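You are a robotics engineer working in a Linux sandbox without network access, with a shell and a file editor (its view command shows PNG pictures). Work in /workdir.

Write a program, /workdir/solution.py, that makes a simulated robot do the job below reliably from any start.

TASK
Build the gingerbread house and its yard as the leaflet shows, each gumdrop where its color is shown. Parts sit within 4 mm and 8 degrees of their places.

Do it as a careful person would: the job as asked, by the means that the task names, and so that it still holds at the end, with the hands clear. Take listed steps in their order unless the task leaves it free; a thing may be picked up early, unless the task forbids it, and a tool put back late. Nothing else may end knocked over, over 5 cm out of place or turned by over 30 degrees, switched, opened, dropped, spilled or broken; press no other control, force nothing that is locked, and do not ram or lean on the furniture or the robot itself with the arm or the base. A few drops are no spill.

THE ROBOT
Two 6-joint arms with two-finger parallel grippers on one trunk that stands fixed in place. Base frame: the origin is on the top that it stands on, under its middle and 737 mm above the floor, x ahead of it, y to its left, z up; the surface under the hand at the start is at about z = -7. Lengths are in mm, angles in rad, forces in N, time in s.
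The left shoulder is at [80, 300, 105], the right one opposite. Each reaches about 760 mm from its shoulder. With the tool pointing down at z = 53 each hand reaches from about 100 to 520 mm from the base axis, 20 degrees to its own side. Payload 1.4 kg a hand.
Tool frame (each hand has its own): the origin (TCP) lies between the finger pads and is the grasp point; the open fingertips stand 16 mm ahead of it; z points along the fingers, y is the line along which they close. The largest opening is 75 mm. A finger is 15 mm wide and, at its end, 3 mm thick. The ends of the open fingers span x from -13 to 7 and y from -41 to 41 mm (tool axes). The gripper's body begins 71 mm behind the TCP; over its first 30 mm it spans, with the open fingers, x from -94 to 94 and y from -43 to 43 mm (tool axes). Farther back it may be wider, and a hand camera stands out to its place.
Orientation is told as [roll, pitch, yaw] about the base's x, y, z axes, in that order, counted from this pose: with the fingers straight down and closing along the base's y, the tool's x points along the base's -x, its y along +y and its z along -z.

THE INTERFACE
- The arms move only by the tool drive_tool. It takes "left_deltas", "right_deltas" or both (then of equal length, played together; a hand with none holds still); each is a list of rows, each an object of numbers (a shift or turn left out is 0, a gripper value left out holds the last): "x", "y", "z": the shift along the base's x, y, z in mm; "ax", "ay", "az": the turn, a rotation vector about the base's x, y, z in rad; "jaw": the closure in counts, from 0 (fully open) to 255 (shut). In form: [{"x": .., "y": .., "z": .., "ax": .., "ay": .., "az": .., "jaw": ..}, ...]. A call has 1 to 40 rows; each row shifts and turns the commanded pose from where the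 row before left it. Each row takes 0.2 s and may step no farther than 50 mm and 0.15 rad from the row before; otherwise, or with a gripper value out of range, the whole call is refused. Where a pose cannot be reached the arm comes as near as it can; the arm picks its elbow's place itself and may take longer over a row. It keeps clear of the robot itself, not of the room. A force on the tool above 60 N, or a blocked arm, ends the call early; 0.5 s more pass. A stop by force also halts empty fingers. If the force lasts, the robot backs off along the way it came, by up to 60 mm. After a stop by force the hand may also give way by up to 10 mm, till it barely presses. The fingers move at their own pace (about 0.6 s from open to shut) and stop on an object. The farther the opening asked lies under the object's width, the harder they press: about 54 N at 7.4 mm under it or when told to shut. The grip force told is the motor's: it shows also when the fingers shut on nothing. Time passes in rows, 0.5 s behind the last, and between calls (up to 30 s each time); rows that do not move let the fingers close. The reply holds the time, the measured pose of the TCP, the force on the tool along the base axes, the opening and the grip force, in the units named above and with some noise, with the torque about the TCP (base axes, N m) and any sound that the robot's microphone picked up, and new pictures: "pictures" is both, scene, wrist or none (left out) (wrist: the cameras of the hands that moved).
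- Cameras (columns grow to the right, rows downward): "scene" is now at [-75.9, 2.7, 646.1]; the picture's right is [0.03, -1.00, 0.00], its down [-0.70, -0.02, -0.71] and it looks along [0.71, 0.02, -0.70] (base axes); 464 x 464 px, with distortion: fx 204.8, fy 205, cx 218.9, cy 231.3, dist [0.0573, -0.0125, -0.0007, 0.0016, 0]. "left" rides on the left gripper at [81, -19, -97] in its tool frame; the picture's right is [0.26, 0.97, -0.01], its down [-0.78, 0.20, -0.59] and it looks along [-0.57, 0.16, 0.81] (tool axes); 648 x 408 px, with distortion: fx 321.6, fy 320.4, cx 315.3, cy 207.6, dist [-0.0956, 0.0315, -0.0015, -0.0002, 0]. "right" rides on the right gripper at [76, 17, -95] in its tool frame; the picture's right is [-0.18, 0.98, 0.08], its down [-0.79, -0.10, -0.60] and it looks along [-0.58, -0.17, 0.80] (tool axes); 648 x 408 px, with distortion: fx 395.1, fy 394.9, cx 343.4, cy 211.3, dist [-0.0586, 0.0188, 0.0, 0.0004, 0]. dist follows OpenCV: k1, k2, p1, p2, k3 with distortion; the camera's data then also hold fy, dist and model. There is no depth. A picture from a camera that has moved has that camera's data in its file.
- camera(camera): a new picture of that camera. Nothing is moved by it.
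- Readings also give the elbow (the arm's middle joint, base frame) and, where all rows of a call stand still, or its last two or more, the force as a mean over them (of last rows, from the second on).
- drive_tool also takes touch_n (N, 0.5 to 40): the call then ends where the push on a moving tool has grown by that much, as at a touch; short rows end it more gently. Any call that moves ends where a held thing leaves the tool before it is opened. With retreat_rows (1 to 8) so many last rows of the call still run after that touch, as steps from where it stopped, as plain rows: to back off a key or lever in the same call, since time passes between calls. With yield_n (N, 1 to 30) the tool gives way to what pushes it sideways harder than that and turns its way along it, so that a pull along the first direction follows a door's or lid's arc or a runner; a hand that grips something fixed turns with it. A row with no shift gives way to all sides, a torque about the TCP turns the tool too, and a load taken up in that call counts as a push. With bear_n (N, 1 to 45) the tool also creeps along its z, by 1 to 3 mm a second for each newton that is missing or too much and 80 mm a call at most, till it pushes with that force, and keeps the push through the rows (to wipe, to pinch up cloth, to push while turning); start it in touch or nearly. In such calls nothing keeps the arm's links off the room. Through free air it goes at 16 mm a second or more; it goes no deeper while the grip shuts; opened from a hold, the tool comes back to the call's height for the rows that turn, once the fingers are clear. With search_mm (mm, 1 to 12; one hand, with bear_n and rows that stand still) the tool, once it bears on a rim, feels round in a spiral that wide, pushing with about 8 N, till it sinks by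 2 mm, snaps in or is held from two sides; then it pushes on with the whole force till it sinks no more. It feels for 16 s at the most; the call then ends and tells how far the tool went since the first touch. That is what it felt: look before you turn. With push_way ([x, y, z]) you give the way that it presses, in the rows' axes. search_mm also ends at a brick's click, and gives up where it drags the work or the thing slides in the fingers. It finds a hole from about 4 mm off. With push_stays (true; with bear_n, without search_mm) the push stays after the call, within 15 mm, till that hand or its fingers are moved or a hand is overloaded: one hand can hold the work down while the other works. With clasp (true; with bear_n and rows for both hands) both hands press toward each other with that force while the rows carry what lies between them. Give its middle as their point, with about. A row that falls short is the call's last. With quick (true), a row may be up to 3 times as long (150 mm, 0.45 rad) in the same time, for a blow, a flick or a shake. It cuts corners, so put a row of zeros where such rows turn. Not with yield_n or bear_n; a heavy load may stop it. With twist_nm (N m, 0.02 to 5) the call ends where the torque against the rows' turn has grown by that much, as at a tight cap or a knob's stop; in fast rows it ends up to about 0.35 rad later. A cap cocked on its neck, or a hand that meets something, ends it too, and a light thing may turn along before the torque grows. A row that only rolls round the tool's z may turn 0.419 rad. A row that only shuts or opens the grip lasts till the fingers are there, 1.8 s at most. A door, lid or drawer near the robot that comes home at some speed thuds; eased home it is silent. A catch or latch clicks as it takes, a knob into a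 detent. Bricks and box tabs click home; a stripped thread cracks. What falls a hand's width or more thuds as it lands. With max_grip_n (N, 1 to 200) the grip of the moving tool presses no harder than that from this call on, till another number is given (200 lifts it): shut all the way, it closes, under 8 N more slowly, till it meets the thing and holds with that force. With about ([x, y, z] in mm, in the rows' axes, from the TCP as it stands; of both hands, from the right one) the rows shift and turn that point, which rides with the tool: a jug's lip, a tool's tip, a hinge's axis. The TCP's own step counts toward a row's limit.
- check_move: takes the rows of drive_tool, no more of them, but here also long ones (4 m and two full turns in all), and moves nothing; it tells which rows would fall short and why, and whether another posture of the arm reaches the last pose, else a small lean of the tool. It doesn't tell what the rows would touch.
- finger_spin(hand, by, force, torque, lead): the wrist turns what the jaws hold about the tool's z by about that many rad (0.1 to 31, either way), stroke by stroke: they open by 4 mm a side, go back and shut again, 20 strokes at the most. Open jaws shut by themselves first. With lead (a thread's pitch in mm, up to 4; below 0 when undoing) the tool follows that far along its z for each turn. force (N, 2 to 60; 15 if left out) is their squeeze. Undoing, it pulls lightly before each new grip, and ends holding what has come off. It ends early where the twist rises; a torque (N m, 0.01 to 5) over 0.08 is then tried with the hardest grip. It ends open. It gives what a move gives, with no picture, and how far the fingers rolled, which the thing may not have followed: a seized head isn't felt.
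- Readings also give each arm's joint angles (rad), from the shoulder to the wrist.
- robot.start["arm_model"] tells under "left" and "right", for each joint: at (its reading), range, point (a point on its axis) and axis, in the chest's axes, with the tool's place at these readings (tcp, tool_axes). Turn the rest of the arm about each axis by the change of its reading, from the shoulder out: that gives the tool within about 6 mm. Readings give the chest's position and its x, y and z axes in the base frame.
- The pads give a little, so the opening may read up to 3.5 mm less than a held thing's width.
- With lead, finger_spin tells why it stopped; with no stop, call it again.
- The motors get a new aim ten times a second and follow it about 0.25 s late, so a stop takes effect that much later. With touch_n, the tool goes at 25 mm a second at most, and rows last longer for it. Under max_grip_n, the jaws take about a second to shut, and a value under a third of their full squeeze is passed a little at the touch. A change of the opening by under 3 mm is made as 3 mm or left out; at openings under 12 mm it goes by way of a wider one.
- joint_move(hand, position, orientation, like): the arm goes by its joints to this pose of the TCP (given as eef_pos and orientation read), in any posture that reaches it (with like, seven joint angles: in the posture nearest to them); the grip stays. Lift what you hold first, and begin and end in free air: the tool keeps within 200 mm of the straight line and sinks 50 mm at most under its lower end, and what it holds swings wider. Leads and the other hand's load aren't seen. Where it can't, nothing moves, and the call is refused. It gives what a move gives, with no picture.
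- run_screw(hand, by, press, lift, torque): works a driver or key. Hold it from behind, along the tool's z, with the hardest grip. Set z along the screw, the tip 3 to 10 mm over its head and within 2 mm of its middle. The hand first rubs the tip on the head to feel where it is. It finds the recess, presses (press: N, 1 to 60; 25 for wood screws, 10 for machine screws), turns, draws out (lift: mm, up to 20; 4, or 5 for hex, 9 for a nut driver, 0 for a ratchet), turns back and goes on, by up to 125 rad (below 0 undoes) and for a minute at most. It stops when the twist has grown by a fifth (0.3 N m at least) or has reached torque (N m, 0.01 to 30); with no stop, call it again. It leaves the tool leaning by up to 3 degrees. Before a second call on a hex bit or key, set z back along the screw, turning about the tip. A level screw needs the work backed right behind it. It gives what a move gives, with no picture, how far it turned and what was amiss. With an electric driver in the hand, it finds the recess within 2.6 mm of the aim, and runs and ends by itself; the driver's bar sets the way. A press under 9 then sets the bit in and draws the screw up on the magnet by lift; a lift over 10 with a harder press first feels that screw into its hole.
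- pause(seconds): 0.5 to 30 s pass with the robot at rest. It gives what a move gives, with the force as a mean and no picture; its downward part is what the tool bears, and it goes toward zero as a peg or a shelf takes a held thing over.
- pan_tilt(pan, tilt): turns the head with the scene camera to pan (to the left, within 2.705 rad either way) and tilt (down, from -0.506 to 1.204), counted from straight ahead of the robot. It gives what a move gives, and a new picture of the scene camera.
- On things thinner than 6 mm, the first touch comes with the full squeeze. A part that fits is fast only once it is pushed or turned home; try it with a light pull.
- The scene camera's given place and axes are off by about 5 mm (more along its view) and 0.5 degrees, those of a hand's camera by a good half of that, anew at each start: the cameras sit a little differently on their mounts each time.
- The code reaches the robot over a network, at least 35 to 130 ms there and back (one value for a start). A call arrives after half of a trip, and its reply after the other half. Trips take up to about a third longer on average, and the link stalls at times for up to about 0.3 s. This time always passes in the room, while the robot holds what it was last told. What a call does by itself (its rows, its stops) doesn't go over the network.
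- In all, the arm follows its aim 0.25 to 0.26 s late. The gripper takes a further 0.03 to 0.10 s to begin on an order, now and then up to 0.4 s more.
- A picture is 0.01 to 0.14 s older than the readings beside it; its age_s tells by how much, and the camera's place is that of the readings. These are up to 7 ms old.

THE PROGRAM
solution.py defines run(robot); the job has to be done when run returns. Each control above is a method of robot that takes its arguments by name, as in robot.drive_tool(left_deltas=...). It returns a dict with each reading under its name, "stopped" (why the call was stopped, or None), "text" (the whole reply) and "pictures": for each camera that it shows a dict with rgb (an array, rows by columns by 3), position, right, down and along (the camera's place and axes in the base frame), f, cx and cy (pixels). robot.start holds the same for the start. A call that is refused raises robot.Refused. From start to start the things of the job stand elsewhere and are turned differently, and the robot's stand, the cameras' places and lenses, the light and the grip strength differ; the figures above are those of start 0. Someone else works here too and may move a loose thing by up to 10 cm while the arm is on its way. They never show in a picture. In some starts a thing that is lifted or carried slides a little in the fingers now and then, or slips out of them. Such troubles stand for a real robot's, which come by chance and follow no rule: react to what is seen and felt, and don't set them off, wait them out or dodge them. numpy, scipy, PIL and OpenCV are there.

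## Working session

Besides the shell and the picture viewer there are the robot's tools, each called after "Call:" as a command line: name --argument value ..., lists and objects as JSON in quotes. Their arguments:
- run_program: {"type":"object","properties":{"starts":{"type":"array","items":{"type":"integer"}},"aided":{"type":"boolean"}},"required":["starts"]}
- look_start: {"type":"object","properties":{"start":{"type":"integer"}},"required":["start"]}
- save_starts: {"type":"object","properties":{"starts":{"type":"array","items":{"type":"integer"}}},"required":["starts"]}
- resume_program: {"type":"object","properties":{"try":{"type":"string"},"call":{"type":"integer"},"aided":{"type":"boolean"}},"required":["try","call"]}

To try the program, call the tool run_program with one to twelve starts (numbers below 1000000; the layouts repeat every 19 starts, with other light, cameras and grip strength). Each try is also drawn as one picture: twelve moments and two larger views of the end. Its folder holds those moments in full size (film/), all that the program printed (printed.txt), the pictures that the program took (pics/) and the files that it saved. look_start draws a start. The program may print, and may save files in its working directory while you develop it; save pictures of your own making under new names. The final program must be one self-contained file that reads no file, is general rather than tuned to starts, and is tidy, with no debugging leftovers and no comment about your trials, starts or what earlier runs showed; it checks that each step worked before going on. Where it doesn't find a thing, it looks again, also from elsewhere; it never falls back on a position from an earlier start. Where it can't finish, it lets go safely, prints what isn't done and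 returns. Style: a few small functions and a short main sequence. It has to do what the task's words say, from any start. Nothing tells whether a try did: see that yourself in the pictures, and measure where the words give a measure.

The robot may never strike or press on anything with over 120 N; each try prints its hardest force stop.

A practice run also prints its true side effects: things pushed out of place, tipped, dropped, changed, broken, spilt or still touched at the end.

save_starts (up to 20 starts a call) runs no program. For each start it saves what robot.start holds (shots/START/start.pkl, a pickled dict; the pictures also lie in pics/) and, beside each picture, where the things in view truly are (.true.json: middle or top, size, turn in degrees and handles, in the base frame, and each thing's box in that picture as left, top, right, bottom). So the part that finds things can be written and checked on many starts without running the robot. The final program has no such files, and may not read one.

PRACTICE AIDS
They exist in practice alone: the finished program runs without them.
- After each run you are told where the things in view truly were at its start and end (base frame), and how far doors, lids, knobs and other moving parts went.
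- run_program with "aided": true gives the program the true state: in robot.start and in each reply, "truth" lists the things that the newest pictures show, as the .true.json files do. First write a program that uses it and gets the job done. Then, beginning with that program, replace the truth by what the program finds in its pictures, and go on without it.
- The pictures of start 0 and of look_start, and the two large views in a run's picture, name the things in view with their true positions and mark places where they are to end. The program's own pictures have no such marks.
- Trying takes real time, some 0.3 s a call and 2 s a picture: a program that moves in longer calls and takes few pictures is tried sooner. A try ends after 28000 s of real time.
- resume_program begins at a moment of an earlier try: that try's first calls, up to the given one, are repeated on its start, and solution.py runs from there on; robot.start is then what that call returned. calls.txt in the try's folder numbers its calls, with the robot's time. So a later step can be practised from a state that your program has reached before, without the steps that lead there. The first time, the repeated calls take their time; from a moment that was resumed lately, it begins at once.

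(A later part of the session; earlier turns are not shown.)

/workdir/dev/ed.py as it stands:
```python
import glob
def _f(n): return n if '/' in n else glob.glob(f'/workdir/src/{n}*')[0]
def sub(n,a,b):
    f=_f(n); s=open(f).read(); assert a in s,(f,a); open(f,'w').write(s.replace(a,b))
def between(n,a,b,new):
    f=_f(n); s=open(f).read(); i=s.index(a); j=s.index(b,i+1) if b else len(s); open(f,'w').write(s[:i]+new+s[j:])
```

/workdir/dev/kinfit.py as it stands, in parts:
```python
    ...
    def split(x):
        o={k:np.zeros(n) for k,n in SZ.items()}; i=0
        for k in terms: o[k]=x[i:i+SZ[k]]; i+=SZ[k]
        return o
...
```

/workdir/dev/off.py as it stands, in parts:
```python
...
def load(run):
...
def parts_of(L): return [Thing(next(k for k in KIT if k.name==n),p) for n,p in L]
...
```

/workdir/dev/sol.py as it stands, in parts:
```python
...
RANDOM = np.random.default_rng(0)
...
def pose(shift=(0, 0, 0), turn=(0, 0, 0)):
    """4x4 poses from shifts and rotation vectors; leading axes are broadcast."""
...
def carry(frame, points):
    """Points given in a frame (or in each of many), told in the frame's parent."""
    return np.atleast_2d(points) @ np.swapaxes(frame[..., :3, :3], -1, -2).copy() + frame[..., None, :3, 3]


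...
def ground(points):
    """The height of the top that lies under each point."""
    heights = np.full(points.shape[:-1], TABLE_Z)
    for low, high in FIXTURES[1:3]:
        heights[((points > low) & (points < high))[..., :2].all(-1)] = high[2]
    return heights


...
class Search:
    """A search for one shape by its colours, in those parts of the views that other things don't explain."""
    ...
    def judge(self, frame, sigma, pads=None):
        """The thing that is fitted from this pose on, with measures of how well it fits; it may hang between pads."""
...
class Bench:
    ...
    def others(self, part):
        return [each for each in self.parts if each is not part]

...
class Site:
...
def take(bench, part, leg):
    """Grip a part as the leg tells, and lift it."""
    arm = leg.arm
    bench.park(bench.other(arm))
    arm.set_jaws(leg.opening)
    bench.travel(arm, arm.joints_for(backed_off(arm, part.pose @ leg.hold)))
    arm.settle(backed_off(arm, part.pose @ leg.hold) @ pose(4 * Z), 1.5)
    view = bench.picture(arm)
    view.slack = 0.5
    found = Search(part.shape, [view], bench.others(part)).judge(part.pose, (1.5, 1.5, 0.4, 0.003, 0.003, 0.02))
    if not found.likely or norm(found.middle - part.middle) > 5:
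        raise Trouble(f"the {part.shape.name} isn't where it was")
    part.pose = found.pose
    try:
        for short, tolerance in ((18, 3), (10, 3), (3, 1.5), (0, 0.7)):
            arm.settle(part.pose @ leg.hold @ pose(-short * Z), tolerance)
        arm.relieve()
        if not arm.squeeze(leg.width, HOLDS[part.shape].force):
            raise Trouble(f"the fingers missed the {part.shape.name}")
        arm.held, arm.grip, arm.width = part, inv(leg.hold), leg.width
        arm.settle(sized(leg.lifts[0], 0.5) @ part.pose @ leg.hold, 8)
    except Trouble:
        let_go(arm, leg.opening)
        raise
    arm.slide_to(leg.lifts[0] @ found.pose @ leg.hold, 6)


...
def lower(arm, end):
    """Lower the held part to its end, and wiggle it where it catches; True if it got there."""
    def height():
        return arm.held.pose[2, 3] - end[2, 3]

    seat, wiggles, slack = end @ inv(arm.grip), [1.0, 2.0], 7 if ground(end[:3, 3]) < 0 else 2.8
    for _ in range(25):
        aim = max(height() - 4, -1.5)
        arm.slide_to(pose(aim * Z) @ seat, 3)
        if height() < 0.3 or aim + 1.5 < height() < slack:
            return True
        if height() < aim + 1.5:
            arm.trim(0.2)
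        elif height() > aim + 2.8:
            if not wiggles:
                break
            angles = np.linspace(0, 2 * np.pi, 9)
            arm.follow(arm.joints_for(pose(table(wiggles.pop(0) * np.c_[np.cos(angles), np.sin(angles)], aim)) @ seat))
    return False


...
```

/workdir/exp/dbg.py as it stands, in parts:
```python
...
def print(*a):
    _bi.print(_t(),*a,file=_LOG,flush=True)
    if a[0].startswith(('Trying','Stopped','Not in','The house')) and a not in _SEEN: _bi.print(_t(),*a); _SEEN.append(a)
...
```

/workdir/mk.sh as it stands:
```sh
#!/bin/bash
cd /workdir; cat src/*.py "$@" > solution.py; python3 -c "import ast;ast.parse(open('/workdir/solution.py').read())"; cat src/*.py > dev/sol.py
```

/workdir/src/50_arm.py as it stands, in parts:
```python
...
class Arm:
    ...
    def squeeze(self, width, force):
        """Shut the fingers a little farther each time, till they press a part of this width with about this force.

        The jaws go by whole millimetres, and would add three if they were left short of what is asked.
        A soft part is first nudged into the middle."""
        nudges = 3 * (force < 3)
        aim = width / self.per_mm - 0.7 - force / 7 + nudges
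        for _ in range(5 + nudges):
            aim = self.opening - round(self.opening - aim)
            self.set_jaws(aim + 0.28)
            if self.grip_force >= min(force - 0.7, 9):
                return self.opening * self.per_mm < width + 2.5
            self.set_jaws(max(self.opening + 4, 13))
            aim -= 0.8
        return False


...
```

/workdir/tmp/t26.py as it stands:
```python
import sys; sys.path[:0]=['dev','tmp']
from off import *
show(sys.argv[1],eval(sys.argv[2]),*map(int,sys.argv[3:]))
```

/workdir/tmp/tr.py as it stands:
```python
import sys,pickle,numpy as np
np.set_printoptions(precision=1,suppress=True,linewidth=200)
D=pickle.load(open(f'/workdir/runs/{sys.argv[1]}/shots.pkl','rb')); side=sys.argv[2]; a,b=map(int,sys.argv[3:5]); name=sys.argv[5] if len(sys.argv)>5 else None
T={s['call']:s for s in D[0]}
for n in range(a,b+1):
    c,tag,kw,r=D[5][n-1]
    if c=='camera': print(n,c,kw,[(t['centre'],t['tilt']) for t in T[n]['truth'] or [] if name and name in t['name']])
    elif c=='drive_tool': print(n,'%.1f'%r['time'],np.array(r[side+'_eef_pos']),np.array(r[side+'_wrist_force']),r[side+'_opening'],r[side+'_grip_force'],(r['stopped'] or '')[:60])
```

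```bash
cd /workdir && export OMP_NUM_THREADS=1; python3 tmp/tr.py 036_start1 left 704 740 "tree" | cut -c1-170; python3 tmp/t26.py 036_start1 "[637,663,687,709,710,720,721]" 1 110 4; cat src/40_fit.py src/45_find.py
```

```text
705 camera {'camera': 'left'} [([462.0, -8.0, 66.0], 0), ([314.0, 128.0, 47.0], 0)]
706 camera {'camera': 'right'} [([462.0, -8.0, 66.0], 0), ([314.0, 128.0, 47.0], 0)]
707 1492.1 [460.9 -13.9  66.1] [-0.7  0.2  0.6] 5.4 13.3 
708 1493.1 [459.9 -14.7  65. ] [0.2 0.7 0.2] 5.4 13.0 
709 camera {'camera': 'left'} [([462.0, -10.0, 49.0], 0)]
710 camera {'camera': 'right'} [([462.0, -10.0, 49.0], 0)]
711 1494.8 [459.2 -13.8  60.9] [ 2.   0.2 -0.7] 5.4 13.4 
712 1495.9 [460.5 -14.4  66. ] [ 4.1 -1.7 -0.3] 5.4 13.1 
713 1496.9 [460.1 -13.8  61.6] [ 0.8 -0.6 -0.1] 5.4 13.5 
714 1498.0 [460.2 -13.4  64.1] [-0.5 -0.1  0.2] 5.4 12.8 
715 1499.1 [460.  -13.5  64.4] [ 0.1  0.  -0.4] 5.4 13.0 
716 1500.4 [459.8 -13.2  62.4] [-0.8 -0.2  0.6] 5.4 13.6 
717 1501.6 [459.7 -13.4  60.7] [ 0.1 -0.1  0.6] 5.4 12.8 
718 1502.7 [459.7 -13.5  60.7] [ 0.7  0.2 -0.6] 17.3 0.1 
719 1504.9 [462.6   0.7 101.5] [ 0.6 -0.3 -0.3] 17.3 0.1 
720 camera {'camera': 'left'} [([461.0, -10.0, 39.0], 0), ([314.0, 128.0, 47.0], 0)]
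721 camera {'camera': 'right'} [([461.0, -10.0, 39.0], 0), ([314.0, 128.0, 47.0], 0)]
722 1506.5 [462.3  -0.5 101.7] [-1.2 -0.4 -0.3] 17.3 0.1 
723 1507.5 [463.   -0.8 105.1] [ 0.2 -0.2  0.3] 2.7 0.2 
724 1508.6 [463.1  -0.7 105.1] [-0.4 -0.3 -0.4] 12.6 0.0 
725 1509.6 [463.   -1.2 104.9] [ 1.2 -1.3  0.6] 3.4 0.0 
726 1510.7 [463.1  -1.  104.9] [ 0.2 -0.5 -0.2] 13.3 0.1 
727 1511.7 [463.2  -0.8 104.9] [-0.6  0.4  0.4] 0.7 0.1 
728 1512.6 [462.2  -1.2 103.1] [-0.2  0.7 -0.6] 12.6 0.0 
729 1513.6 [462.1  -0.9 103.3] [-0.2 -0.5 -0.4] 0.0 38.4 
730 1515.5 [465.2 -25.9  88.1] [ 1.7 -1.1  5. ] 0.0 38.8 
731 1520.9 [461.2 -19.   73.2] [ 0.4 -0.6  0.4] 0.0 38.4 
732 1531.5 [192.5   3.9 202.7] [ 0.2 -0.3  0.9] 0.0 38.1 
733 1538.1 [116.1 128.   73.4] [-1.8  1.2  0. ] 0.0 38.5 
734 1539.4 [118.8 128.1  73. ] [-0.8 -0.6  0.6] 0.0 38.5 
735 1542.1 [118.7 129.5  72. ] [ 0.3 -0.5  0. ] 0.0 38.5 
736 1543.5 [117.4 129.1  70.4] [ 0.   0.  -0.5] 0.0 38.5 
737 1544.8 [117.4 129.1  69.6] [ 0.1 -0.2 -0.4] 0.0 38.7 
738 1547.4 [119.4 128.   69. ] [0.1 0.  1.1] 0.0 38.0 
739 1548.7 [117.9 128.8  68.6] [-0.3 -0.2 -0.2] 0.0 38.9 
740 1549.7 [116.9 128.9  68.5] [ 0.1 -0.6  0.5] 9.9 0.0 
# ---------------------------------------------------------------- fitting shapes to pictures

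ACROSS = np.arange(-10, 10.1, 0.5)
# Ever finer searches for the beads: reach and stride in pixels.
BEAD_SEARCHES = ((60, 3), (16, 2), (5, 1))


def edge_evidence(view, points, tangents, outward=None, colours=None):
    """How much of an edge the picture has at each step along a contour's normals.

    Where the outward direction is known, an edge counts more if it has the right colour inside."""
    pixels = view.pixels(points)
    along = unit(view.pixels(points + 0.1 * tangents) - pixels)
    normals = along[:, ::-1] * (1, -1)
    if outward is not None:
        normals[((view.pixels(points + 0.1 * outward) - pixels) * normals).sum(1) < 0] *= -1
    lines = pixels[:, None] + ACROSS[:, None] * normals[:, None]
    change = np.gradient(sum(sample(view.log, lines + k * along[:, None]) for k in (-1, 0, 1)) / 3, 0.5, axis=1)
    rise = np.sqrt((change ** 2).mean(2))
    peak = (rise >= np.roll(rise, 1, 1)) & (rise >= np.roll(rise, -1, 1)) & (abs(ACROSS) < ACROSS[-1])
    evidence = peak * (rise / (rise + 0.03)) ** 2
    for colour in set(colours[outward.any(1)]) if outward is not None else ():
        rows = outward.any(1) & (colours == colour)
        inside = sample(view.colours[colour], lines[rows] - 2 * normals[rows, None])
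        evidence[rows] *= change[rows].sum(2) < 0 if colour in (PIPING, WHITE) else 0.4 + 0.6 * inside
    return view, points, normals, (2 * evidence + np.roll(evidence, 1, 1) + np.roll(evidence, -1, 1)) / 4


def align(edges, pivot, sigma, spreads, slacks=(1e-3,), before=None):
    """The small motion that lays contours on the pictures' edges; with an earlier one, it is about +- sigma.

    Besides, each picture may lie off by about so many pixels of slack."""
    slopes = np.vstack([np.einsum("nai,na->ni", view.slopes(points, pivot), normals) for view, points, normals, _ in edges])
    slopes, sigma = np.c_[slopes, block_diag(*[edge[2] for edge in edges])], np.r_[sigma, np.repeat(slacks, 2)]
    evidence, moved = np.vstack([edge[3] for edge in edges]), before.moved if before else 0 * sigma
    done = moved * (np.arange(len(sigma)) < 6)
    for spread in np.repeat(spreads, 4):
        pull = evidence * np.exp(-0.5 * ((ACROSS - (slopes @ (moved - done))[:, None]) / spread) ** 2) / spread + 1e-12
        moved, information = solve(slopes, pull @ ACROSS / pull.sum(1) + slopes @ done, pull.sum(1) / 15, sigma)
    return SimpleNamespace(motion=pivot @ pose(*np.split(moved[:6] - done[:6], 2)) @ inv(pivot), moved=moved,
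                           information=information[:6, :6], quality=pull.sum() / (len(pull) + 10))


def match_beads(view, things, reach, stride):
    """For each group of beads in sight: its middle, its weight and its agreement at shifts in the picture."""
    grey = cv2.GaussianBlur(view.log.mean(2), (0, 0), 0.7 * stride)
    shifts = grid(*[np.arange(-reach, reach + 1, stride)] * 2)
    found = []
    for points, brightness in bead_patches(view.eye):
        shown = view.shows(points, things)
        if shown.sum() >= 120:
            seen = sample(grey, view.pixels(points[shown])[:, None] + shifts)
            seen -= seen.mean(0)
            agreement = unit(brightness[shown] - brightness[shown].mean()) @ seen
            agreement /= np.sqrt((seen ** 2).sum(0) + len(seen) * 0.03 ** 2)
            found.append((points[shown].mean(0), min(1, shown.sum() / 400), agreement))
    return (shifts, *map(np.array, zip(*found))) if found else None


def shift_camera(view, middles, shifts, weights, sigma, pivot):
    """Move the view's camera so that most of the middles show shifted as told."""
    slopes, trust = view.slopes(middles, pivot), weights
    for _ in range(6):
        step = solve(slopes.reshape(-1, 6), shifts.ravel(), 2 * trust.repeat(2), sigma)[0]
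        trust = weights / (1 + ((slopes @ step - shifts) ** 2).sum(1) / 4)
    view.pose = pivot @ inv(pivot @ pose(step[:3], step[3:])) @ view.pose


def locate_camera(view, things, searches, sigma, pivot):
    """Correct the view's pose by the beads that it shows, by about +- sigma in the pivot's frame."""
    for reach, stride in searches:
        matches = match_beads(view, things, reach, stride)
        if matches:
            shifts, middles, weights, agreement = matches
            if reach > 30:
                side = 2 * reach // stride + 1
                near = [cv2.dilate(row.reshape(side, side), np.ones((3, 3))).ravel() for row in agreement]
                agreement[:] = weights @ (near + 0.3 * agreement) / weights.sum()
            shift_camera(view, middles, shifts[agreement.argmax(1)], weights * agreement.max(1).clip(0) ** 2, sigma, pivot)
    for spreads in ((2, 1.4, 1), (1, 0.8)):
        points, tangents = cake_contour(view.eye)
        shown = view.shows(points, things)
        fit = align([edge_evidence(view, points[shown], tangents[shown])], pivot, sigma, spreads)
        view.pose = inv(fit.motion) @ view.pose
    return fit


# ---------------------------------------------------------------- finding parts

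# How far a fit may shift and turn a part that rests on a top, lies anyhow, or has just been let go.
RESTING, LOOSE, SETTLED = (5, 5, 2, 0.006, 0.006, 0.15), (5, 5, 5, 0.15, 0.15, 0.15), (2, 2, 2, 0.05, 0.05, 0.05)
SPREADS = ((5, 3, 2), (2, 1.4), (1, 0.8))


def ground(points):
    """The height of the top that lies under each point."""
    heights = np.full(points.shape[:-1], TABLE_Z)
    for low, high in FIXTURES[1:3]:
        heights[((points > low) & (points < high))[..., :2].all(-1)] = high[2]
    return heights


def outline(view, thing, others):
    """Points, tangents, outward vectors and colours of those edges of a thing that show in a view."""
    points, tangents, outward, colours = thing.shape.contour(carry(inv(thing.pose), view.eye)[0])
    points, turn = carry(thing.pose, points), thing.pose[:3, :3].T
    shown = view.shows(points, [thing, *others])
    return points[shown], tangents[shown] @ turn, outward[shown] @ turn, colours[shown]


def cake_shift(view, things, starts):
    """How the cake board and what stands on it have slid: the best of the fits that begin at these shifts."""
    def slid(shift):
        for spreads in SPREADS:
            edges = edge_evidence(view, carry(shift, points), tangents @ shift[:3, :3].T)
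            fit = align([edges], np.eye(4), (8, 8, 0.5, 0.002, 0.002, 0.06), spreads)
            shift = fit.motion @ shift
        return fit.quality, twist(shift) * (1, 1, 0, 0, 0, 1)

    lines = np.hstack(cake_contour(view.eye))
    lines = [lines[view.shows(lines[:, :3], things)]]
    lines += [np.hstack(outline(view, thing, things)[:2])[::3] for thing in things if ground(thing.middle) == 0]
    points, tangents = np.hsplit(np.vstack(lines), 2)
    return max(map(slid, starts), key=lambda found: found[0])


def fit_edges(shape, frame, views, others, sigma, pivot):
    """The thing of this shape, near this pose, whose edges lie best on the pictures."""
    thing = Thing(shape, frame)
    for spreads in SPREADS:
        edges = [edge_evidence(view, *outline(view, thing, others)) for view in views]
        thing.fit = align(edges, pivot, sigma, spreads, [view.slack for view in views], thing.fit)
        thing.pose = thing.fit.motion @ thing.pose
    return thing


class Search:
    """A search for one shape by its colours, in those parts of the views that other things don't explain."""

    def __init__(self, shape, views, others):
        self.shape, self.views, self.others = shape, views, others
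        colours, self.layers = np.unique(shape.skin[:, 7], return_inverse=True)
        masks = [view.unexplained(others) for view in views]
        self.clues = [np.vstack([(view.colours[colour] - 0.501) * mask for colour in colours]) for view, mask in zip(views, masks)]

    def clues_at(self, index, pixels, layers):
        height = len(self.views[index].free)
        return sample(self.clues[index], np.stack([pixels[..., 0], pixels[..., 1].clip(0, height - 1) + height * layers], -1))

    def rate(self, frames, count):
        """For each pose: the area that speaks for it less the area against it, and the area that is seen."""
        skin, areas = np.float32(self.shape.skin[:count]), np.zeros((2, len(frames)))
        middles = carry(frames, self.shape.middle)[:, 0]
        for index, view in enumerate(self.views):
            ways = unit(view.eye - middles)
            near = (ways @ view.pose[:3, 2] < -0.55) & (norm(view.eye - middles, axis=1) < 520)
            weights = (np.einsum("ni,nij->nj", ways[near], frames[near, :3, :3]) @ skin[:, 3:6].T).clip(0) * skin[:, 6]
            clues = self.clues_at(index, view.pixels(skin[:, :3], frames[near]), self.layers[:count])
            areas[:, near] += (weights * clues).sum(1), (weights * (clues != 0)).sum(1)
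        return areas * len(self.shape.skin) / len(skin)

    def guesses(self, low, high, loose, count=5000):
        """Poses that put the shape where its colours show within or under a box."""
        low = np.append(low[:2], TABLE_Z)
        spots = RANDOM.uniform(low, high, (int(np.prod(np.subtract(high, low)) / 250) + 2000, 3)).astype(np.float32)
        heights = spots[:, 2] - ground(spots)
        borne = heights < self.shape.high[2] + 10
        if loose:
            borne |= np.minimum(heights, clearance(self.others, spots[:, None], 0, 60)) < min(max(self.shape.high - self.shape.low), 50)
        spots = spots[borne & (heights > 0)]
        anchors = RANDOM.choice(len(self.layers), len(spots), p=self.shape.skin[:, 6] / self.shape.skin[:, 6].sum())
        votes = sum(self.clues_at(i, view.pixels(spots), self.layers[anchors]) for i, view in enumerate(self.views))
        votes = np.float64(votes).clip(1e-4, 2) ** 2
        chosen = RANDOM.choice(len(spots), count, p=votes / votes.sum())
        frames = turned(Z, RANDOM.uniform(0, 2 * np.pi, count)) @ RANDOM.choice(self.shape.stances, count)
        frames = pose(turn=RANDOM.normal(0, 1, (count, 3)) * RANDOM.choice((0.2, 1.5), (count, 1)) * loose) @ frames
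        shifts = spots[chosen] - carry(frames, self.shape.skin[anchors[chosen], None, :3])[:, 0]
        if not loose:
            shifts[:, 2] = ground(shifts) + RANDOM.choice((0, 8.5), count)
        return pose(shifts) @ frames

    def climb(self, frames, loose, sizes, points):
        """The poses, bettered by ever smaller random steps about the shape's middle."""
        centre, rows = pose(self.shape.middle), np.arange(len(frames))
        for size in np.geomspace(*sizes):
            steps = RANDOM.normal(0, size, (len(frames), 16, 6)) * (RANDOM.random((len(frames), 16, 6)) < 0.6) * (1, 1, 0.4, loose, loose, 1)
            steps[..., 3:] /= norm(self.shape.high - self.shape.middle)
            steps[:, 0] = 0
            tried = stepped(frames[:, None] @ centre, steps) @ inv(centre)
            frames = tried[rows, self.rate(tried.reshape(-1, 4, 4), points)[0].reshape(len(rows), -1).argmax(1)]
        return frames

    def best(self, frames, count, points):
        """So many of the best poses that differ clearly from each other."""
        balance, seen = self.rate(frames, points)
        frames, chosen = frames[np.argsort(-balance / np.sqrt(seen + 1))], []
        marks = np.c_[carry(frames, self.shape.middle)[:, 0] / norm(self.shape.high - self.shape.middle), frames[:, :3, 2]]
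        while len(frames) and len(chosen) < count:
            chosen.append(frames[0])
            apart = norm(marks - marks[0], axis=1) > 0.3
            frames, marks = frames[apart], marks[apart]
        return np.array(chosen)

    def rests(self, frame):
        """Whether the shape, at this pose, neither floats nor is sunk in the ground."""
        skin = carry(frame, self.shape.skin[:400, :3])
        return -6 < min((skin[:, 2] - ground(skin)).min(), clearance(self.others, skin, 0) + 8) < 13

    def judge(self, frame, sigma, pads=None):
        """The thing that is fitted from this pose on, with measures of how well it fits; it may hang between pads."""
        middle = carry(frame, self.shape.middle)
        views = sorted(self.views, key=lambda view: norm(view.eye - middle)
                       / (0.1 + view.shows(carry(frame, self.shape.skin[:40, :3]), self.others).mean()))
        thing = fit_edges(self.shape, frame, views[:4], self.others, sigma, pose(middle[0]) if pads is None else pads)
        (balance,), (seen,) = self.rate(thing.pose[None], 600)
        quality = thing.fit.quality - (pads is None and not self.rests(thing.pose))
        thing.match = balance / (0.5 * seen + 0.03 * self.shape.skin[:, 6].sum())
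        thing.merit = quality + 0.4 * thing.match
        thing.sure = quality + 0.2 * thing.match > 0.42 and thing.match > 0.05
        thing.likely = quality + 0.25 * thing.match > 0.33
        thing.recognised = thing.likely and (thing.match > 0.05 or quality > 0.45)
        return thing

    def polish(self, thing):
        """The best among a fit and those that begin farther along the thing's length."""
        along = np.eye(3)[(self.shape.high - self.shape.low).argmax()]
        fits = [self.judge(thing.pose @ pose(shift * along), RESTING) for shift in (-13, -6, 6, 13)]
        best = max(fits, key=lambda each: each.merit)
        return best if best.merit > thing.merit + 0.01 and norm(best.middle - thing.middle) > 2 else thing

    def within(self, low, high, loose=False):
        """The thing that fits best within a box: in one of its stances or, if loose, in any pose."""
        points = int(1.5 * len(self.shape.skin) ** 0.5)
        frames = self.climb(self.best(self.guesses(low, high, loose), 30, points // 2), loose, (9, 3, 7), points)
        frames = self.climb(self.best(frames, 6, 4 * points), loose, (5, 0.7, 12), 4 * points)
        return max((self.judge(frame, LOOSE if loose else RESTING) for frame in self.best(frames, 4, 400)), key=lambda thing: thing.merit)
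```

View /workdir/tmp/a.png

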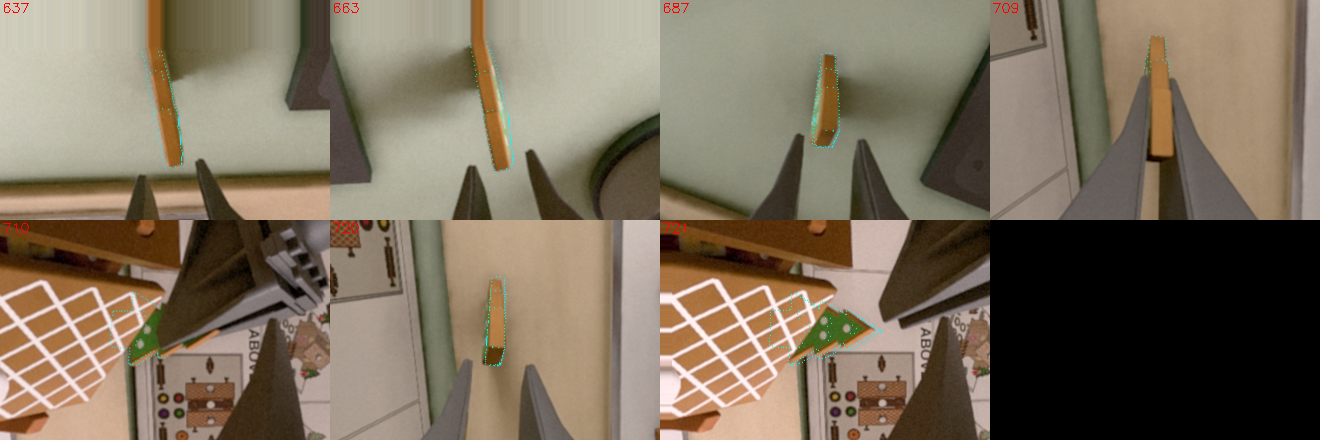

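```bash
cd /workdir && export OMP_NUM_THREADS=1; PYTHONPATH=dev python3 - <<'E'
from ed import *
sub('50','''                return self.opening * self.per_mm < width + 2.5''','''                return 1.5 < self.opening * self.per_mm < width + 2.5''')
sub('80','''    seat, wiggles, slack = end @ inv(arm.grip), [1.0, 2.0], 7 if ground(end[:3, 3]) < 0 else 2.8
''','''    seat, wiggles, aside = end @ inv(arm.grip), [1.0, 2.0], ground(end[:3, 3]) < 0
''')
sub('80','''        if height() < 0.3 or aim + 1.5 < height() < slack:''','''        if height() < 0.3 or aim + 1.5 < height() < 2.8 or aside and aim + 2.8 < height() < 7:''')
E
./mk.sh exp/dbg.py; cat src/15_shape.py | sed -n 1,140p
cat > tmp/t60.py <<'E'
import sys; sys.path[:0]=['dev','tmp']
from off import *
out=[]
for run in sys.argv[2:]:
    B,S,V=load(run)
    for i,s in enumerate(S):
        if s['tag'].startswith('take') and 'found' in s:
            v=V(i); v.pose=s['pose']; v.slack=.5; p=parts_of([s['found']])[0]
            O=[t for t in parts_of(s['parts']) if not(t.shape is p.shape and norm(t.middle-p.middle)<12)]
            B.parts=O; se=Search(p.shape,[v],B.others(None))
            for d in (0,8,12,20,35):
                a=RANDOM.uniform(0,6.3); f=pose(d*np.array([np.cos(a),np.sin(a),0]))@p.pose
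                t=se.judge(f,(1.5,1.5,.4,.003,.003,.02))
                out.append((run,s['call'],p.shape.name,d,t.fit.quality,t.match,norm(t.middle-carry(f,p.shape.middle)[0]),norm(t.middle-p.middle)))
pickle.dump(out,open(sys.argv[1],'wb'))
E
python3 tmp/t60.py tmp/o1.pkl 036_start{1,2,3,5,7,53} & python3 tmp/t60.py tmp/o2.pkl 034_start{1,4,9} 032_start{0,45} 031_start{50,6} 030_start48; wait
python3 - <<'E'
import pickle,numpy as np
o=pickle.load(open('tmp/o1.pkl','rb'))+pickle.load(open('tmp/o2.pkl','rb'))
T=sorted([x for x in o if x[3]==0],key=lambda x:x[4]+.25*x[5])
print(len(T))
for x in T[:22]: print(x[0],x[1],x[2],'q%.2f m%.2f s%.2f'%(x[4],x[5],x[4]+.25*x[5]))
for d in (8,12,20,35):
    s=np.array([x[4]+.25*x[5] for x in o if x[3]==d and x[6]<5]); n=sum(x[3]==d for x in o)
    print(d,n,[(th,int((s>th).sum())) for th in (.1,.15,.2,.25,.33)])
E
```

```text
# ---------------------------------------------------------------- shapes

GINGER, PIPING, WHITE, RED, YELLOW, GREEN, PURPLE, ORANGE, CHOCOLATE, WAFER = range(10)
PIXELS_PER_MM = 4


def walk(ring, spacing):
    """Evenly spread points on a counterclockwise ring, with outward normals and the lengths they stand for."""
    found = []
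    for start, end in zip(ring, np.roll(ring, -1, 0)):
        length = norm(end - start)
        count = int(length / spacing) + 1
        points = start + np.outer(np.arange(0.5, count) / count, end - start)
        found.append(np.c_[points, np.tile([*unit(end - start)[::-1] * (1, -1), length / count], (count, 1))])
    found = np.vstack(found)
    return found[:, :2], found[:, 2:4], found[:, 4]


def table(*columns):
    """Rows of numbers from columns that are arrays, or constants for all rows."""
    count = len(columns[0])
    return np.hstack([np.broadcast_to(column, (count, np.shape(np.atleast_1d(column))[-1])) for column in columns])


class Solid:
    """A body made from flat rings.

    Rows of skin: point, normal, area, colour.
    Rows of edges: point, the normals on both sides, tangent, and the colour inside."""

    def __init__(self, rings, frame):
        self.rings, self.frame = [np.array(ring, float) for ring in rings], frame
        self.corner = self.rings[0].min(0) - 70
        self.canvas = np.zeros(np.int32((np.ptp(self.rings[0], axis=0) + 140) * PIXELS_PER_MM)[::-1], np.uint8)
        inside = cv2.fillPoly(self.canvas.copy(), [self.fixed_point(ring) for ring in self.rings], 1, shift=4)
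        self.field = (cv2.distanceTransform(1 - inside, cv2.DIST_L2, 5) + inside
                      - cv2.distanceTransform(inside, cv2.DIST_L2, 5)) / PIXELS_PER_MM

    def on_canvas(self, flat):
        return (np.asarray(flat) - self.corner) * PIXELS_PER_MM

    def fixed_point(self, flat):
        return np.int32(np.round(self.on_canvas(flat) * 16))

    def placed(self, rows, vectors):
        """Rows that begin with a point and so many vectors, told in the shape's frame."""
        rows = np.vstack(rows)
        rows[:, :3 + 3 * vectors] = (rows[:, :3 + 3 * vectors].reshape(-1, 3) @ self.frame[:3, :3].T).reshape(len(rows), -1)
        rows[:, :3] += self.frame[:3, 3]
        return rows


class Slab(Solid):
    """An outline with holes, extruded along its frame's z; marks are painted on the faces named by sides."""

    def __init__(self, rings, thickness, colour, frame, marks=(), sides=(1, -1), spacing=2.0):
        super().__init__(rings, frame)
        self.half, paint = thickness / 2, self.canvas + colour
        for shade, ring in marks:
            cv2.fillPoly(paint, [self.fixed_point(ring)], shade, shift=4)
        spots = grid(*map(np.arange, self.rings[0].min(0) + 0.7, self.rings[0].max(0), [spacing] * 2))
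        spots = spots[sample(self.field, self.on_canvas(spots)) < -0.4]
        shades = paint[tuple(np.int32(self.on_canvas(spots).round()).T[::-1])][:, None]
        skin = [table(spots, side * self.half, side * Z, spacing ** 2, shades if side in sides else colour) for side in (1, -1)]
        edges = [self.piping(paint == PIPING, side) for side in sides if marks]
        for ring in self.rings:
            points, normals, lengths = walk(ring, spacing)
            turns = walk(ring, np.inf)[1]
            for side in (1, -1):
                edges.append(table(points, side * self.half, side * Z, normals, 0, normals[:, ::-1] * (-1, 1), 0, colour))
                edges.append(table(ring, side * self.half / 3, turns, 0, np.roll(turns, 1, 0), 0, Z, colour))
                skin.append(table(points, side * self.half / 2, normals, 0, lengths[:, None] * self.half, colour))
        self.skin, self.edges = self.placed(skin, 1), self.placed(edges, 3)

    def piping(self, white, side):
        """Edges of the white icing on one face; their second normal points away from the white."""
        white = np.uint8(white)
        columns, rows = np.vstack(cv2.findContours(white, cv2.RETR_LIST, cv2.CHAIN_APPROX_NONE)[0])[::11, 0].T
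        away = -unit(np.dstack(np.gradient(cv2.GaussianBlur(np.float32(white), (0, 0), 2)))[rows, columns, ::-1])
        points = np.c_[columns, rows] / PIXELS_PER_MM + self.corner + away * 0.5 / PIXELS_PER_MM
        return table(points, side * (self.half + 0.1), side * Z, away * 1e-3, side, away[:, ::-1] * (-1, 1), 0, PIPING)

    def distance(self, points):
        across, along = sample(self.field, self.on_canvas(points[..., :2])), abs(points[..., 2]) - self.half
        return np.hypot(across.clip(0), along.clip(0)) + np.maximum(across, along).clip(max=0)


class Spun(Solid):
    """A profile of radii and heights, spun round its frame's z."""

    def __init__(self, profile, colour, frame=np.eye(4)):
        super().__init__([mirrored(profile)], frame)
        points, normals, lengths = walk(self.rings[0], 2.0)
        turns, step = walk(self.rings[0], np.inf)[1], np.pi / 16
        skin, edges = [], []
        for angle in np.arange(0, np.pi, step):
            left, here, right = ([[np.cos(a), np.sin(a), 0], Z] for a in (angle - step / 2, angle, angle + step / 2))
            areas = (lengths * abs(points[:, 0]) * step)[:, None]
            skin.append(table(points @ here, normals @ here, areas, colour))
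            edges.append(table(points @ here, normals @ left, normals @ right, normals[:, ::-1] * (-1, 1) @ here, colour))
            edges.append(table(self.rings[0] @ here, turns @ here, np.roll(turns, 1, 0) @ here, np.cross(*here), colour))
        self.skin, self.edges = self.placed(skin, 1), self.placed(edges, 3)

    def distance(self, points):
        return sample(self.field, self.on_canvas(np.stack([norm(points[..., :2], axis=-1), points[..., 2]], -1)))


class Shape:
    """Solids that are joined into one thing. Its skin is shuffled, with points near edges rather first."""

    def __init__(self, *solids):
        self.solids = solids
        skin, edges = np.vstack([solid.skin for solid in solids]), np.vstack([solid.edges for solid in solids])
        self.low, self.high = edges[:, :3].min(0), edges[:, :3].max(0)
        self.middle = (self.low + self.high) / 2
        skin = skin[self.distance(skin[:, :3] + 0.8 * skin[:, 3:6]) > 0.2]
        self.skin = skin[np.argsort(RANDOM.random(len(skin)) * (3 + KDTree(edges[:, :3]).query(skin[:, :3])[0]))]
        self.edges = edges[self.distance(edges[:, :3] + unit(edges[:, 3:6] + edges[:, 6:9])) > 0.2]

    def distance(self, points):
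        return np.min([solid.distance(carry(inv(solid.frame), points)) for solid in self.solids], 0)

    def beyond(self, points):
        """How far points lie outside the shape's box, at least."""
        return np.maximum.reduce([abs(points[..., i] - self.middle[i]) - (self.high[i] - self.middle[i]) for i in range(3)])

    def hides(self, points, eye):
        """Whether the shape lies between each point and the eye."""
        ways = unit(eye - points) + 1e-9
        crossings = (np.array([self.low, self.high])[:, None] - points) / ways
        enter = crossings.min(0).max(1).clip(0.5)
        leave = np.minimum(crossings.max(0).min(1), norm(eye - points, axis=1))
        hit = enter < leave
        if hit.any():
            depths = np.linspace(enter[hit], leave[hit], 18)[1:-1, :, None]
            hit[hit] = self.distance(points[hit] + depths * ways[hit]).min(0) < -0.3
        return hit

    def contour(self, eye):
        """The edges that show from the eye: points, tangents, outward vectors (zero on creases) and colours."""
269
030_start48 711 green gumdrop q0.01 m-0.77 s-0.19
036_start1 637 tree q0.31 m-0.11 s0.28
036_start1 663 tree q0.22 m0.33 s0.31
034_start1 636 tree q0.33 m-0.02 s0.32
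034_start9 648 tree q0.33 m0.16 s0.37
036_start1 687 tree q0.30 m0.31 s0.38
036_start53 1082 yellow gumdrop q0.29 m0.37 s0.38
036_start7 1524 yellow gumdrop q0.34 m0.18 s0.38
031_start50 661 pumpkin q0.26 m0.52 s0.39
036_start7 1429 green gumdrop q0.25 m0.60 s0.40
036_start7 564 ridge q0.40 m0.00 s0.40
031_start6 554 tree q0.40 m0.01 s0.40
036_start53 1158 yellow gumdrop q0.34 m0.34 s0.42
034_start4 546 tree q0.33 m0.40 s0.43
034_start1 420 chimney q0.35 m0.35 s0.43
032_start0 609 tree q0.34 m0.40 s0.44
031_start6 510 tree q0.34 m0.48 s0.46
036_start1 409 chimney q0.34 m0.48 s0.46
036_start3 412 chimney q0.36 m0.42 s0.47
030_start48 876 yellow gumdrop q0.34 m0.57 s0.48
031_start50 405 chimney q0.35 m0.56 s0.49
032_start45 402 chimney q0.39 m0.39 s0.49
8 269 [(0.1, 197), (0.15, 164), (0.2, 138), (0.25, 114), (0.33, 90)]
12 269 [(0.1, 112), (0.15, 95), (0.2, 79), (0.25, 71), (0.33, 58)]
20 269 [(0.1, 68), (0.15, 62), (0.2, 54), (0.25, 46), (0.33, 36)]
35 269 [(0.1, 52), (0.15, 36), (0.2, 29), (0.25, 27), (0.33, 19)]
```

```bash
cd /workdir && python3 - <<'E'
import pickle,numpy as np,collections
o=pickle.load(open('tmp/o1.pkl','rb'))+pickle.load(open('tmp/o2.pkl','rb'))
for d in (8,12,20,35):
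    s=np.array([x[4]+.4*x[5] for x in o if x[3]==d and x[6]<5]); n=sum(x[3]==d for x in o)
    print(d,n,[(th,int((s>th).sum())) for th in (.1,.15,.2,.25,.33)], collections.Counter(x[2].split()[-1] for x in o if x[3]==d and x[6]<5 and x[4]+.4*x[5]>.22))
for k in set(x[2].split()[-1] for x in o):
    T=np.array([x[4:6] for x in o if x[3]==0 and x[2].endswith(k)]); F=np.array([x[4:6] for x in o if x[3]>=12 and x[6]<5 and x[2].endswith(k)])
    print(k,'true q',np.percentile(T[:,0],[0,10,50]).round(2),'m',np.percentile(T[:,1],[0,10,50]).round(2),'false q',np.percentile(F[:,0],[50,90,100]).round(2),'m',np.percentile(F[:,1],[50,90,100]).round(2))
E
grep -h "INSPECT" runs/0{28,30,31,32,34,36}*/log.txt | awk '{for(i=1;i<=NF;i++) if($i=="moved" && $(i+1)>15) print}' | cut -c1-120
```

```text
8 269 [(0.1, 185), (0.15, 158), (0.2, 139), (0.25, 121), (0.33, 93)] Counter({'roof': 29, 'gable': 27, 'wall': 20, 'fence': 18, 'tree': 14, 'ridge': 14, 'gumdrop': 11, 'pumpkin': 2})
12 269 [(0.1, 104), (0.15, 92), (0.2, 78), (0.25, 72), (0.33, 62)] Counter({'roof': 29, 'gable': 15, 'ridge': 9, 'tree': 7, 'wall': 7, 'fence': 5, 'gumdrop': 3})
20 269 [(0.1, 65), (0.15, 60), (0.2, 52), (0.25, 47), (0.33, 38)] Counter({'roof': 27, 'wall': 10, 'gable': 7, 'ridge': 4, 'tree': 3})
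35 269 [(0.1, 46), (0.15, 36), (0.2, 30), (0.25, 25), (0.33, 21)] Counter({'roof': 10, 'gable': 9, 'wall': 4, 'tree': 3, 'ridge': 2})
wall true q [0.44 0.5  0.61] m [0.17 0.32 0.48] false q [0.14 0.41 0.57] m [-0.34  0.32  0.5 ]
chimney true q [0.34 0.35 0.42] m [0.35 0.36 0.47] false q [0.05 0.1  0.17] m [-0.65 -0.19  0.12]
fence true q [0.38 0.46 0.55] m [0.41 0.44 0.53] false q [0.11 0.24 0.5 ] m [-0.54 -0.15  0.49]
gumdrop true q [0.01 0.36 0.52] m [-0.77  0.45  0.67] false q [0.04 0.1  0.21] m [-0.69 -0.26  0.41]
roof true q [0.47 0.53 0.65] m [0.52 0.57 0.68] false q [0.32 0.43 0.53] m [0.12 0.34 0.47]
gable true q [0.45 0.54 0.61] m [0.26 0.41 0.49] false q [0.17 0.45 0.61] m [-0.28  0.39  0.48]
tree true q [0.22 0.33 0.48] m [-0.11  0.21  0.42] false q [0.07 0.25 0.48] m [-0.59  0.12  0.47]
ridge true q [0.4  0.51 0.65] m [0.   0.43 0.55] false q [0.13 0.44 0.55] m [0.   0.57 0.65]
pumpkin true q [0.26 0.44 0.48] m [0.39 0.44 0.62] false q [0.06 0.13 0.21] m [-0.48 -0.13  0.21]
[337] INSPECT roof [ 60.5 123.7  -0.1] moved 124.6 tilt 5 q0.55 m0.72
[348] INSPECT roof [ 50.4 113.6  14.5] moved 20.4 tilt 9 q0.62 m0.74
[690] INSPECT pumpkin [  45.2 -272.4    3.5] moved 82.8 tilt 0 q0.00 m0.00
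[692] INSPECT pumpkin [ -95.1 -336.     5.1] moved 93.4 tilt 0 q0.50 m0.66
[896] INSPECT tree [ 57.  -46.1  46.5] moved 54.9 tilt 0 q0.35 m0.16
[898] INSPECT tree [ 64.7 -45.6  30.7] moved 17.6 tilt 0 q0.34 m0.29
[926] INSPECT tree [ 91.5 -38.8  27.4] moved 33.7 tilt 0 q0.57 m0.51
[928] INSPECT tree [ 98.  -37.6  55.2] moved 28.6 tilt 0 q0.35 m0.55
[936] INSPECT tree [ 86.7 -18.5  27.7] moved 22.9 tilt 0 q0.40 m0.56
[944] INSPECT tree [ 86.6 -28.6  37.7] moved 20.3 tilt 0 q0.43 m0.51
[957] INSPECT tree [54.7 20.1 -2.2] moved 61.5 tilt 90 q0.36 m0.47
[960] INSPECT tree [54.1 -3.3 -3.1] moved 23.4 tilt 90 q0.37 m0.54
[968] INSPECT tree [ 97.6 -42.7  44.7] moved 75.9 tilt 0 q0.41 m0.36
[158] INSPECT wall [  4.9 231.3  22.6] moved 19.9 tilt 0 q0.49 m0.34
[716] INSPECT green gumdrop [ -77.1 -394.    37.5] moved 47.3 tilt 57 q0.19 m-0.14
[718] INSPECT green gumdrop [ -99.7 -433.6   25.8] moved 58.4 tilt 148 q0.03 m-0.38
[465] INSPECT chimney [ 29.3 381.6   2.2] moved 16.7 tilt 88 q0.29 m0.52
[125] INSPECT gable [124.7 226.9  45.6] moved 23.8 tilt 0 q0.48 m0.57
[458] INSPECT fence [243.6 208.   -7.3] moved 124.0 tilt 0 q0.12 m0.00
[460] INSPECT fence [ 80.3 331.4  71.6] moved 101.2 tilt 91 q0.27 m0.14
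[749] INSPECT pumpkin [ 210.4 -371.6  245.4] moved 83.4 tilt 5 q0.14 m0.00
[772] INSPECT pumpkin [  77.5 -614.8    1.3] moved 154.4 tilt 0 q0.16 m0.00
[775] INSPECT pumpkin [ 174.8 -539.   136.7] moved 58.1 tilt 83 q0.20 m0.25
[796] INSPECT pumpkin [ 234.7 -555.7  108.9] moved 53.9 tilt 15 q0.28 m0.39
[802] INSPECT pumpkin [ 239.  -623.5    1.3] moved 127.6 tilt 0 q0.21 m0.00
[865] INSPECT pumpkin [20.  11.7 74.2] moved 44.6 tilt 133 q0.32 m0.00
[976] INSPECT pumpkin [  72.8 -367.7   19.4] moved 62.2 tilt 0 q0.27 m-0.11
[978] INSPECT pumpkin [  84.5 -456.7  -35.9] moved 74.3 tilt 112 q0.23 m0.25
[1061] INSPECT pumpkin [ 114.2 -426.1   17.5] moved 69.8 tilt 0 q0.27 m0.16
[1063] INSPECT pumpkin [ 115.1 -423.2   21. ] moved 71.3 tilt 24 q0.41 m0.17
[1065] INSPECT pumpkin [ 157.7 -459.8   55.8] moved 66.0 tilt 19 q0.55 m0.49
[1088] INSPECT pumpkin [ 252.1 -420.4   -3.7] moved 118.4 tilt 0 q0.53 m0.49
[1570] INSPECT purple gumdrop [  69.4 -170.4  138.5] moved 46.8 tilt 85 q0.20 m0.00
[1572] INSPECT purple gumdrop [  12.6 -243.2    2. ] moved 134.7 tilt 92 q0.75 m0.77
[1693] INSPECT yellow gumdrop [-70.2  11.  -11.7] moved 23.6 tilt 27 q0.43 m0.48
[1695] INSPECT yellow gumdrop [-83.1  20.4   7.2] moved 24.7 tilt 24 q0.44 m0.16
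[1722] INSPECT yellow gumdrop [-71.5  10.9 -10.6] moved 23.0 tilt 0 q0.38 m0.59
[1725] INSPECT yellow gumdrop [-83.7  19.4   6.3] moved 22.5 tilt 92 q0.34 m0.22
[492] INSPECT fence [-141.   139.5   -8.7] moved 83.5 tilt 85 q0.58 m0.74
[740] INSPECT pumpkin [  3.6 -76.6  55.5] moved 58.0 tilt 170 q0.32 m0.57
[762] INSPECT pumpkin [-25.8 -23.5  15.8] moved 67.0 tilt 0 q0.24 m0.33
[764] INSPECT pumpkin [-25.  -21.4  12.2] moved 70.3 tilt 0 q0.27 m0.25
[767] INSPECT pumpkin [  0.1 -34.1  15.6] moved 28.3 tilt 60 q0.24 m0.00
[948] INSPECT pumpkin [  -3.2 -547.5  -13. ] moved 62.6 tilt 0 q0.19 m0.28
[950] INSPECT pumpkin [-140.3 -513.    -4.4] moved 103.4 tilt 0 q0.00 m0.00
[1297] INSPECT pumpkin [-111.9 -619.1    1.6] moved 60.5 tilt 0 q0.38 m0.00
[1299] INSPECT pumpkin [-207.5 -602.3   -6.5] moved 72.8 tilt 0 q0.22 m0.17
[609] INSPECT tree [-77.4 296.9  26.6] moved 67.1 tilt 20 q0.34 m0.26
[611] INSPECT tree [-77.6 311.9   7. ] moved 24.7 tilt 105 q0.57 m0.59
[782] INSPECT red gumdrop [-121.5   68.8    1.5] moved 102.2 tilt 92 q0.37 m0.78
[880] INSPECT red gumdrop [81.5 51.9 68.7] moved 21.8 tilt 137 q0.27 m0.00
[882] INSPECT red gumdrop [69.1 31.9 16.6] moved 40.5 tilt 92 q0.38 m0.00
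[884] INSPECT red gumdrop [61.8 44.  17.2] moved 38.1 tilt 92 q0.19 m-0.00
[985] INSPECT red gumdrop [ 12.  -53.1  43.2] moved 49.1 tilt 22 q0.17 m0.00
[987] INSPECT red gumdrop [-14.7 -50.4  28. ] moved 52.3 tilt 0 q0.15 m0.00
[1023] INSPECT red gumdrop [-97.8 137.8  15.1] moved 59.6 tilt 92 q0.00 m0.00
[1025] INSPECT red gumdrop [-88.  102.1   4.1] moved 94.8 tilt 92 q0.14 m-0.13
[1372] INSPECT red gumdrop [-52.3 138.2   3.9] moved 85.0 tilt 92 q0.00 m0.00
[1374] INSPECT red gumdrop [-37.2 152.6   9.5] moved 94.6 tilt 92 q0.00 m0.00
[687] INSPECT pumpkin [-134.7 -392.3   10.7] moved 88.0 tilt 0 q0.00 m0.00
[775] INSPECT tree [199.5 -87.1  -8.7] moved 91.2 tilt 90 q0.30 m0.53
[721] INSPECT red gumdrop [ 143.6 -469.9    1.9] moved 63.8 tilt 0 q0.00 m0.00
[723] INSPECT red gumdrop [  66.5 -384.4    7.2] moved 76.6 tilt 85 q0.26 m0.58
[823] INSPECT red gumdrop [-212.2   73.7  -10. ] moved 84.9 tilt 24 q0.43 m0.62
[1023] INSPECT yellow gumdrop [  10.6 -336.5   -3.2] moved 16.8 tilt 92 q0.45 m0.71
[531] INSPECT chimney [ -5.6 -37.7  70.3] moved 66.1 tilt 16 q0.23 m0.32
[534] INSPECT chimney [ -5.6 -34.5  67.6] moved 66.1 tilt 12 q0.26 m0.38
[536] INSPECT chimney [  1.1 -43.5  56.8] moved 15.5 tilt 16 q0.31 m0.34
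[620] INSPECT chimney [ -6.8 -49.   75.8] moved 21.3 tilt 60 q0.23 m0.24
```

```bash
cd /workdir && export OMP_NUM_THREADS=1; PYTHONPATH=dev python3 - <<'E'
from ed import *
sub('80','''    if not found.likely or norm(found.middle - part.middle) > 5:''','''    if found.merit < 0.22 or norm(found.middle - part.middle) > 5:''')
E
cat > tmp/lg.sh <<'E'
#!/bin/bash
# run from to
awk -v a=$2 -v b=$3 '{n=substr($1,2,length($1)-2)+0; if(n>=a&&n<=b) print}' /workdir/runs/$1/log.txt | grep -v "cake [lr]\|judge [34]\|SITS.*True\|held thing left" | cut -c1-${4:-200}
E
chmod +x tmp/lg.sh; tmp/lg.sh 036_start3 255 345; echo; tmp/lg.sh 036_start3 700 790; echo; tmp/lg.sh 036_start5 170 240; echo;  tmp/lg.sh 036_start53 545 600
```

```text
[259]    lower -0.2,-0.3,41.3/1 0.1,0.3,38.3/-0 -0.4,-0.0,34.2/0 -0.2,-0.1,30.0/-0 0.5,-0.2,26.8/1 0.1,-0.7,22.2/0 -0.6,-0.2,18.0/-0 -0.1,-0.8,13.8/0 0.4,0.3,10.7/0 0.3,0.0,6.7/-0 -0.3,-0.1,1.6/-1 0.2
[263]    judge 2 (0.2 0.0 0.3 | -0.5 0.1 0.4) q0.56 m0.32
[270] INSPECT roof [  15.9 -238.3   10.5] moved 1.2 tilt 0 q0.70 m0.78
[270]   PLAN right cost 1.4 to [28.8 32.6 76. ] hold [-3.4 -5.9 24.9] tilts 40 20
[275]    judge 1 (1.6 -0.9 0.2 | 0.1 -0.0 -0.1) q0.62 m0.57
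[287]    grip True w18.8 18.5/5.0 18.0/8.7
[295]    held 2 (-0.1 -3.1 -3.8 | 0.6 -1.5 -1.9) q0.63 m0.57
[298]    held 2 (-0.1 0.1 0.3 | 0.1 -0.1 0.0) q0.63 m0.51
[302]    lower 0.2,0.7,6.4/0 0.1,0.4,4.5/-0 -0.1,0.2,2.2/1
[306]    judge 2 (1.0 0.8 -2.4 | -0.6 0.2 0.1) q0.70 m0.59
[313] INSPECT roof [ -60.  -239.2   10.6] moved 1.0 tilt 0 q0.68 m0.77
[313] Trying again: no hand can take the roof to its place.
[330] INSPECT roof [ -60.1 -239.2   10.7] moved 0.1 tilt 0 q0.69 m0.78
[330]   PLAN right cost 0.8 to [ 28.8 -32.6  76. ] hold [ 1.3  0.8 25. ] tilts 0 42
[334]    judge 1 (0.9 -0.9 -0.1 | 0.0 0.0 0.0) q0.75 m0.74
[343]    grip True w18.8 18.5/4.2 17.8/8.2

[701] INSPECT green gumdrop [-157.3 -267.   -10.3] moved 0.8 tilt 92 q0.61 m0.80
[701]   PLAN right cost 9.6 to [-25.4 162.7  -4. ] hold [-13.1   6.   13. ] tilts 21 48
[705]    judge 1 (-0.3 0.3 0.0 | -0.0 -0.0 -0.0) q0.56 m0.71
[724]    grip True w19.1 18.2/0.0 17.0/0.0 16.3/0.3 15.6/2.8
[727] Trying again: the right hand doesn't get to its place.
[745] INSPECT green gumdrop [-148.2 -275.5   -8.7] moved 8.2 tilt 0 q0.58 m0.83
[745]   PLAN right cost 5.1 to [-48.2 -19.2   0. ] hold [ 4.2  4.2 23.7] tilts 10 10
[749]    judge 1 (-0.0 0.1 -0.0 | -0.0 -0.0 0.0) q0.63 m0.72
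[760]    grip True w16.0 15.6/0.4 14.9/0.8 14.2/2.5
[768]    held 2 (-0.4 0.5 -0.5 | 0.0 0.1 0.0) q0.53 m0.13
[775]    held 2 (-0.2 0.0 -0.1 | -0.0 0.0 -0.0) q0.25 m0.13
[778]    lower -0.6,-0.3,3.3/1 -0.5,-0.7,-0.0/0
[782]    judge 2 (0.5 0.3 -1.5 | 0.1 0.2 -0.0) q0.55 m0.42
[789] INSPECT yellow gumdrop [  51.1 -400.9    2.4] moved 1.0 tilt 0 q0.31 m-0.03

[177]    lower 0.9,-0.9,6.9/-1 -0.4,0.1,1.1/-1 0.0,0.4,0.6/-0
[181]    judge 2 (1.0 0.7 -0.4 | 0.5 -0.6 0.2) q0.58 m0.57
[188] INSPECT wall [  4.9 231.1  23.7] moved 3.1 tilt 0 q0.47 m0.36
[188]   PLAN left cost 2.0 to [ 28.8 -38.9   0. ] hold [ 0.   6.2 62.8] tilts 30 30
[192]    judge 1 (-1.3 -0.0 -0.0 | 0.0 -0.0 0.2) q0.50 m0.35
[198]    grip True w5.8 5.0/13.1
[206]    held 2 (-0.0 -0.9 2.2 | -0.0 0.1 0.0) q0.53 m0.13
[207] Trying again: the left hand doesn't get to its place.
[217]    lower -0.5,0.6,23.5/0 0.8,0.5,20.4/-0 0.2,0.0,15.7/0 0.3,0.2,10.9/1 -0.6,0.1,6.2/-1 -0.6,-0.1,3.0/-0 0.2,0.2,1.9/1
[231]   SITS gable False [4.  0.3 0.7] tilt 3.2 yaw 0.7
[235] INSPECT gable [80.3  0.1 52. ] moved 10.8 tilt 12 q0.54 m0.46
[235]   SITS gable False [11.   0.1 -1.4] tilt 11.5 yaw 0.4
[239] INSPECT gable [-0.4  0.7 52.2] moved 11.0 tilt 12 q0.57 m0.57
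[239]   SITS gable False [11.2  0.7 -1.1] tilt 11.6 yaw 0.2

[547]    held 2 (0.4 0.5 2.8 | -1.5 -0.0 -0.0) q0.59 m0.67
[553]    held 2 (0.1 -0.6 -1.0 | 0.4 -0.0 -0.0) q0.65 m0.66
[559]    held 2 (-0.2 0.1 -0.5 | 0.1 -0.0 -0.0) q0.61 m0.67
[568]    lower -0.2,-0.4,7.5/2 -0.2,-0.2,6.4/0 W0.2,-0.8,4.9/0 0.0,-0.3,2.3/0 -0.0,-0.8,0.9/1
[572]    judge 2 (0.6 0.1 -0.1 | -0.5 -1.8 -0.3) q0.59 m0.64
[572] Trying again: the right arm has no free way.
[590] INSPECT chimney [ 30.3   1.7 113.8] moved 3.5 tilt 2 q0.49 m0.31
[597] INSPECT tree [ 19.8 361.9  25.8] moved 0.5 tilt 0 q0.47 m0.51
[597]   PLAN left cost 0.3 to [ 28.8 100.2   0. ] hold [ 0.   4.5 45.7] tilts 20 20
```

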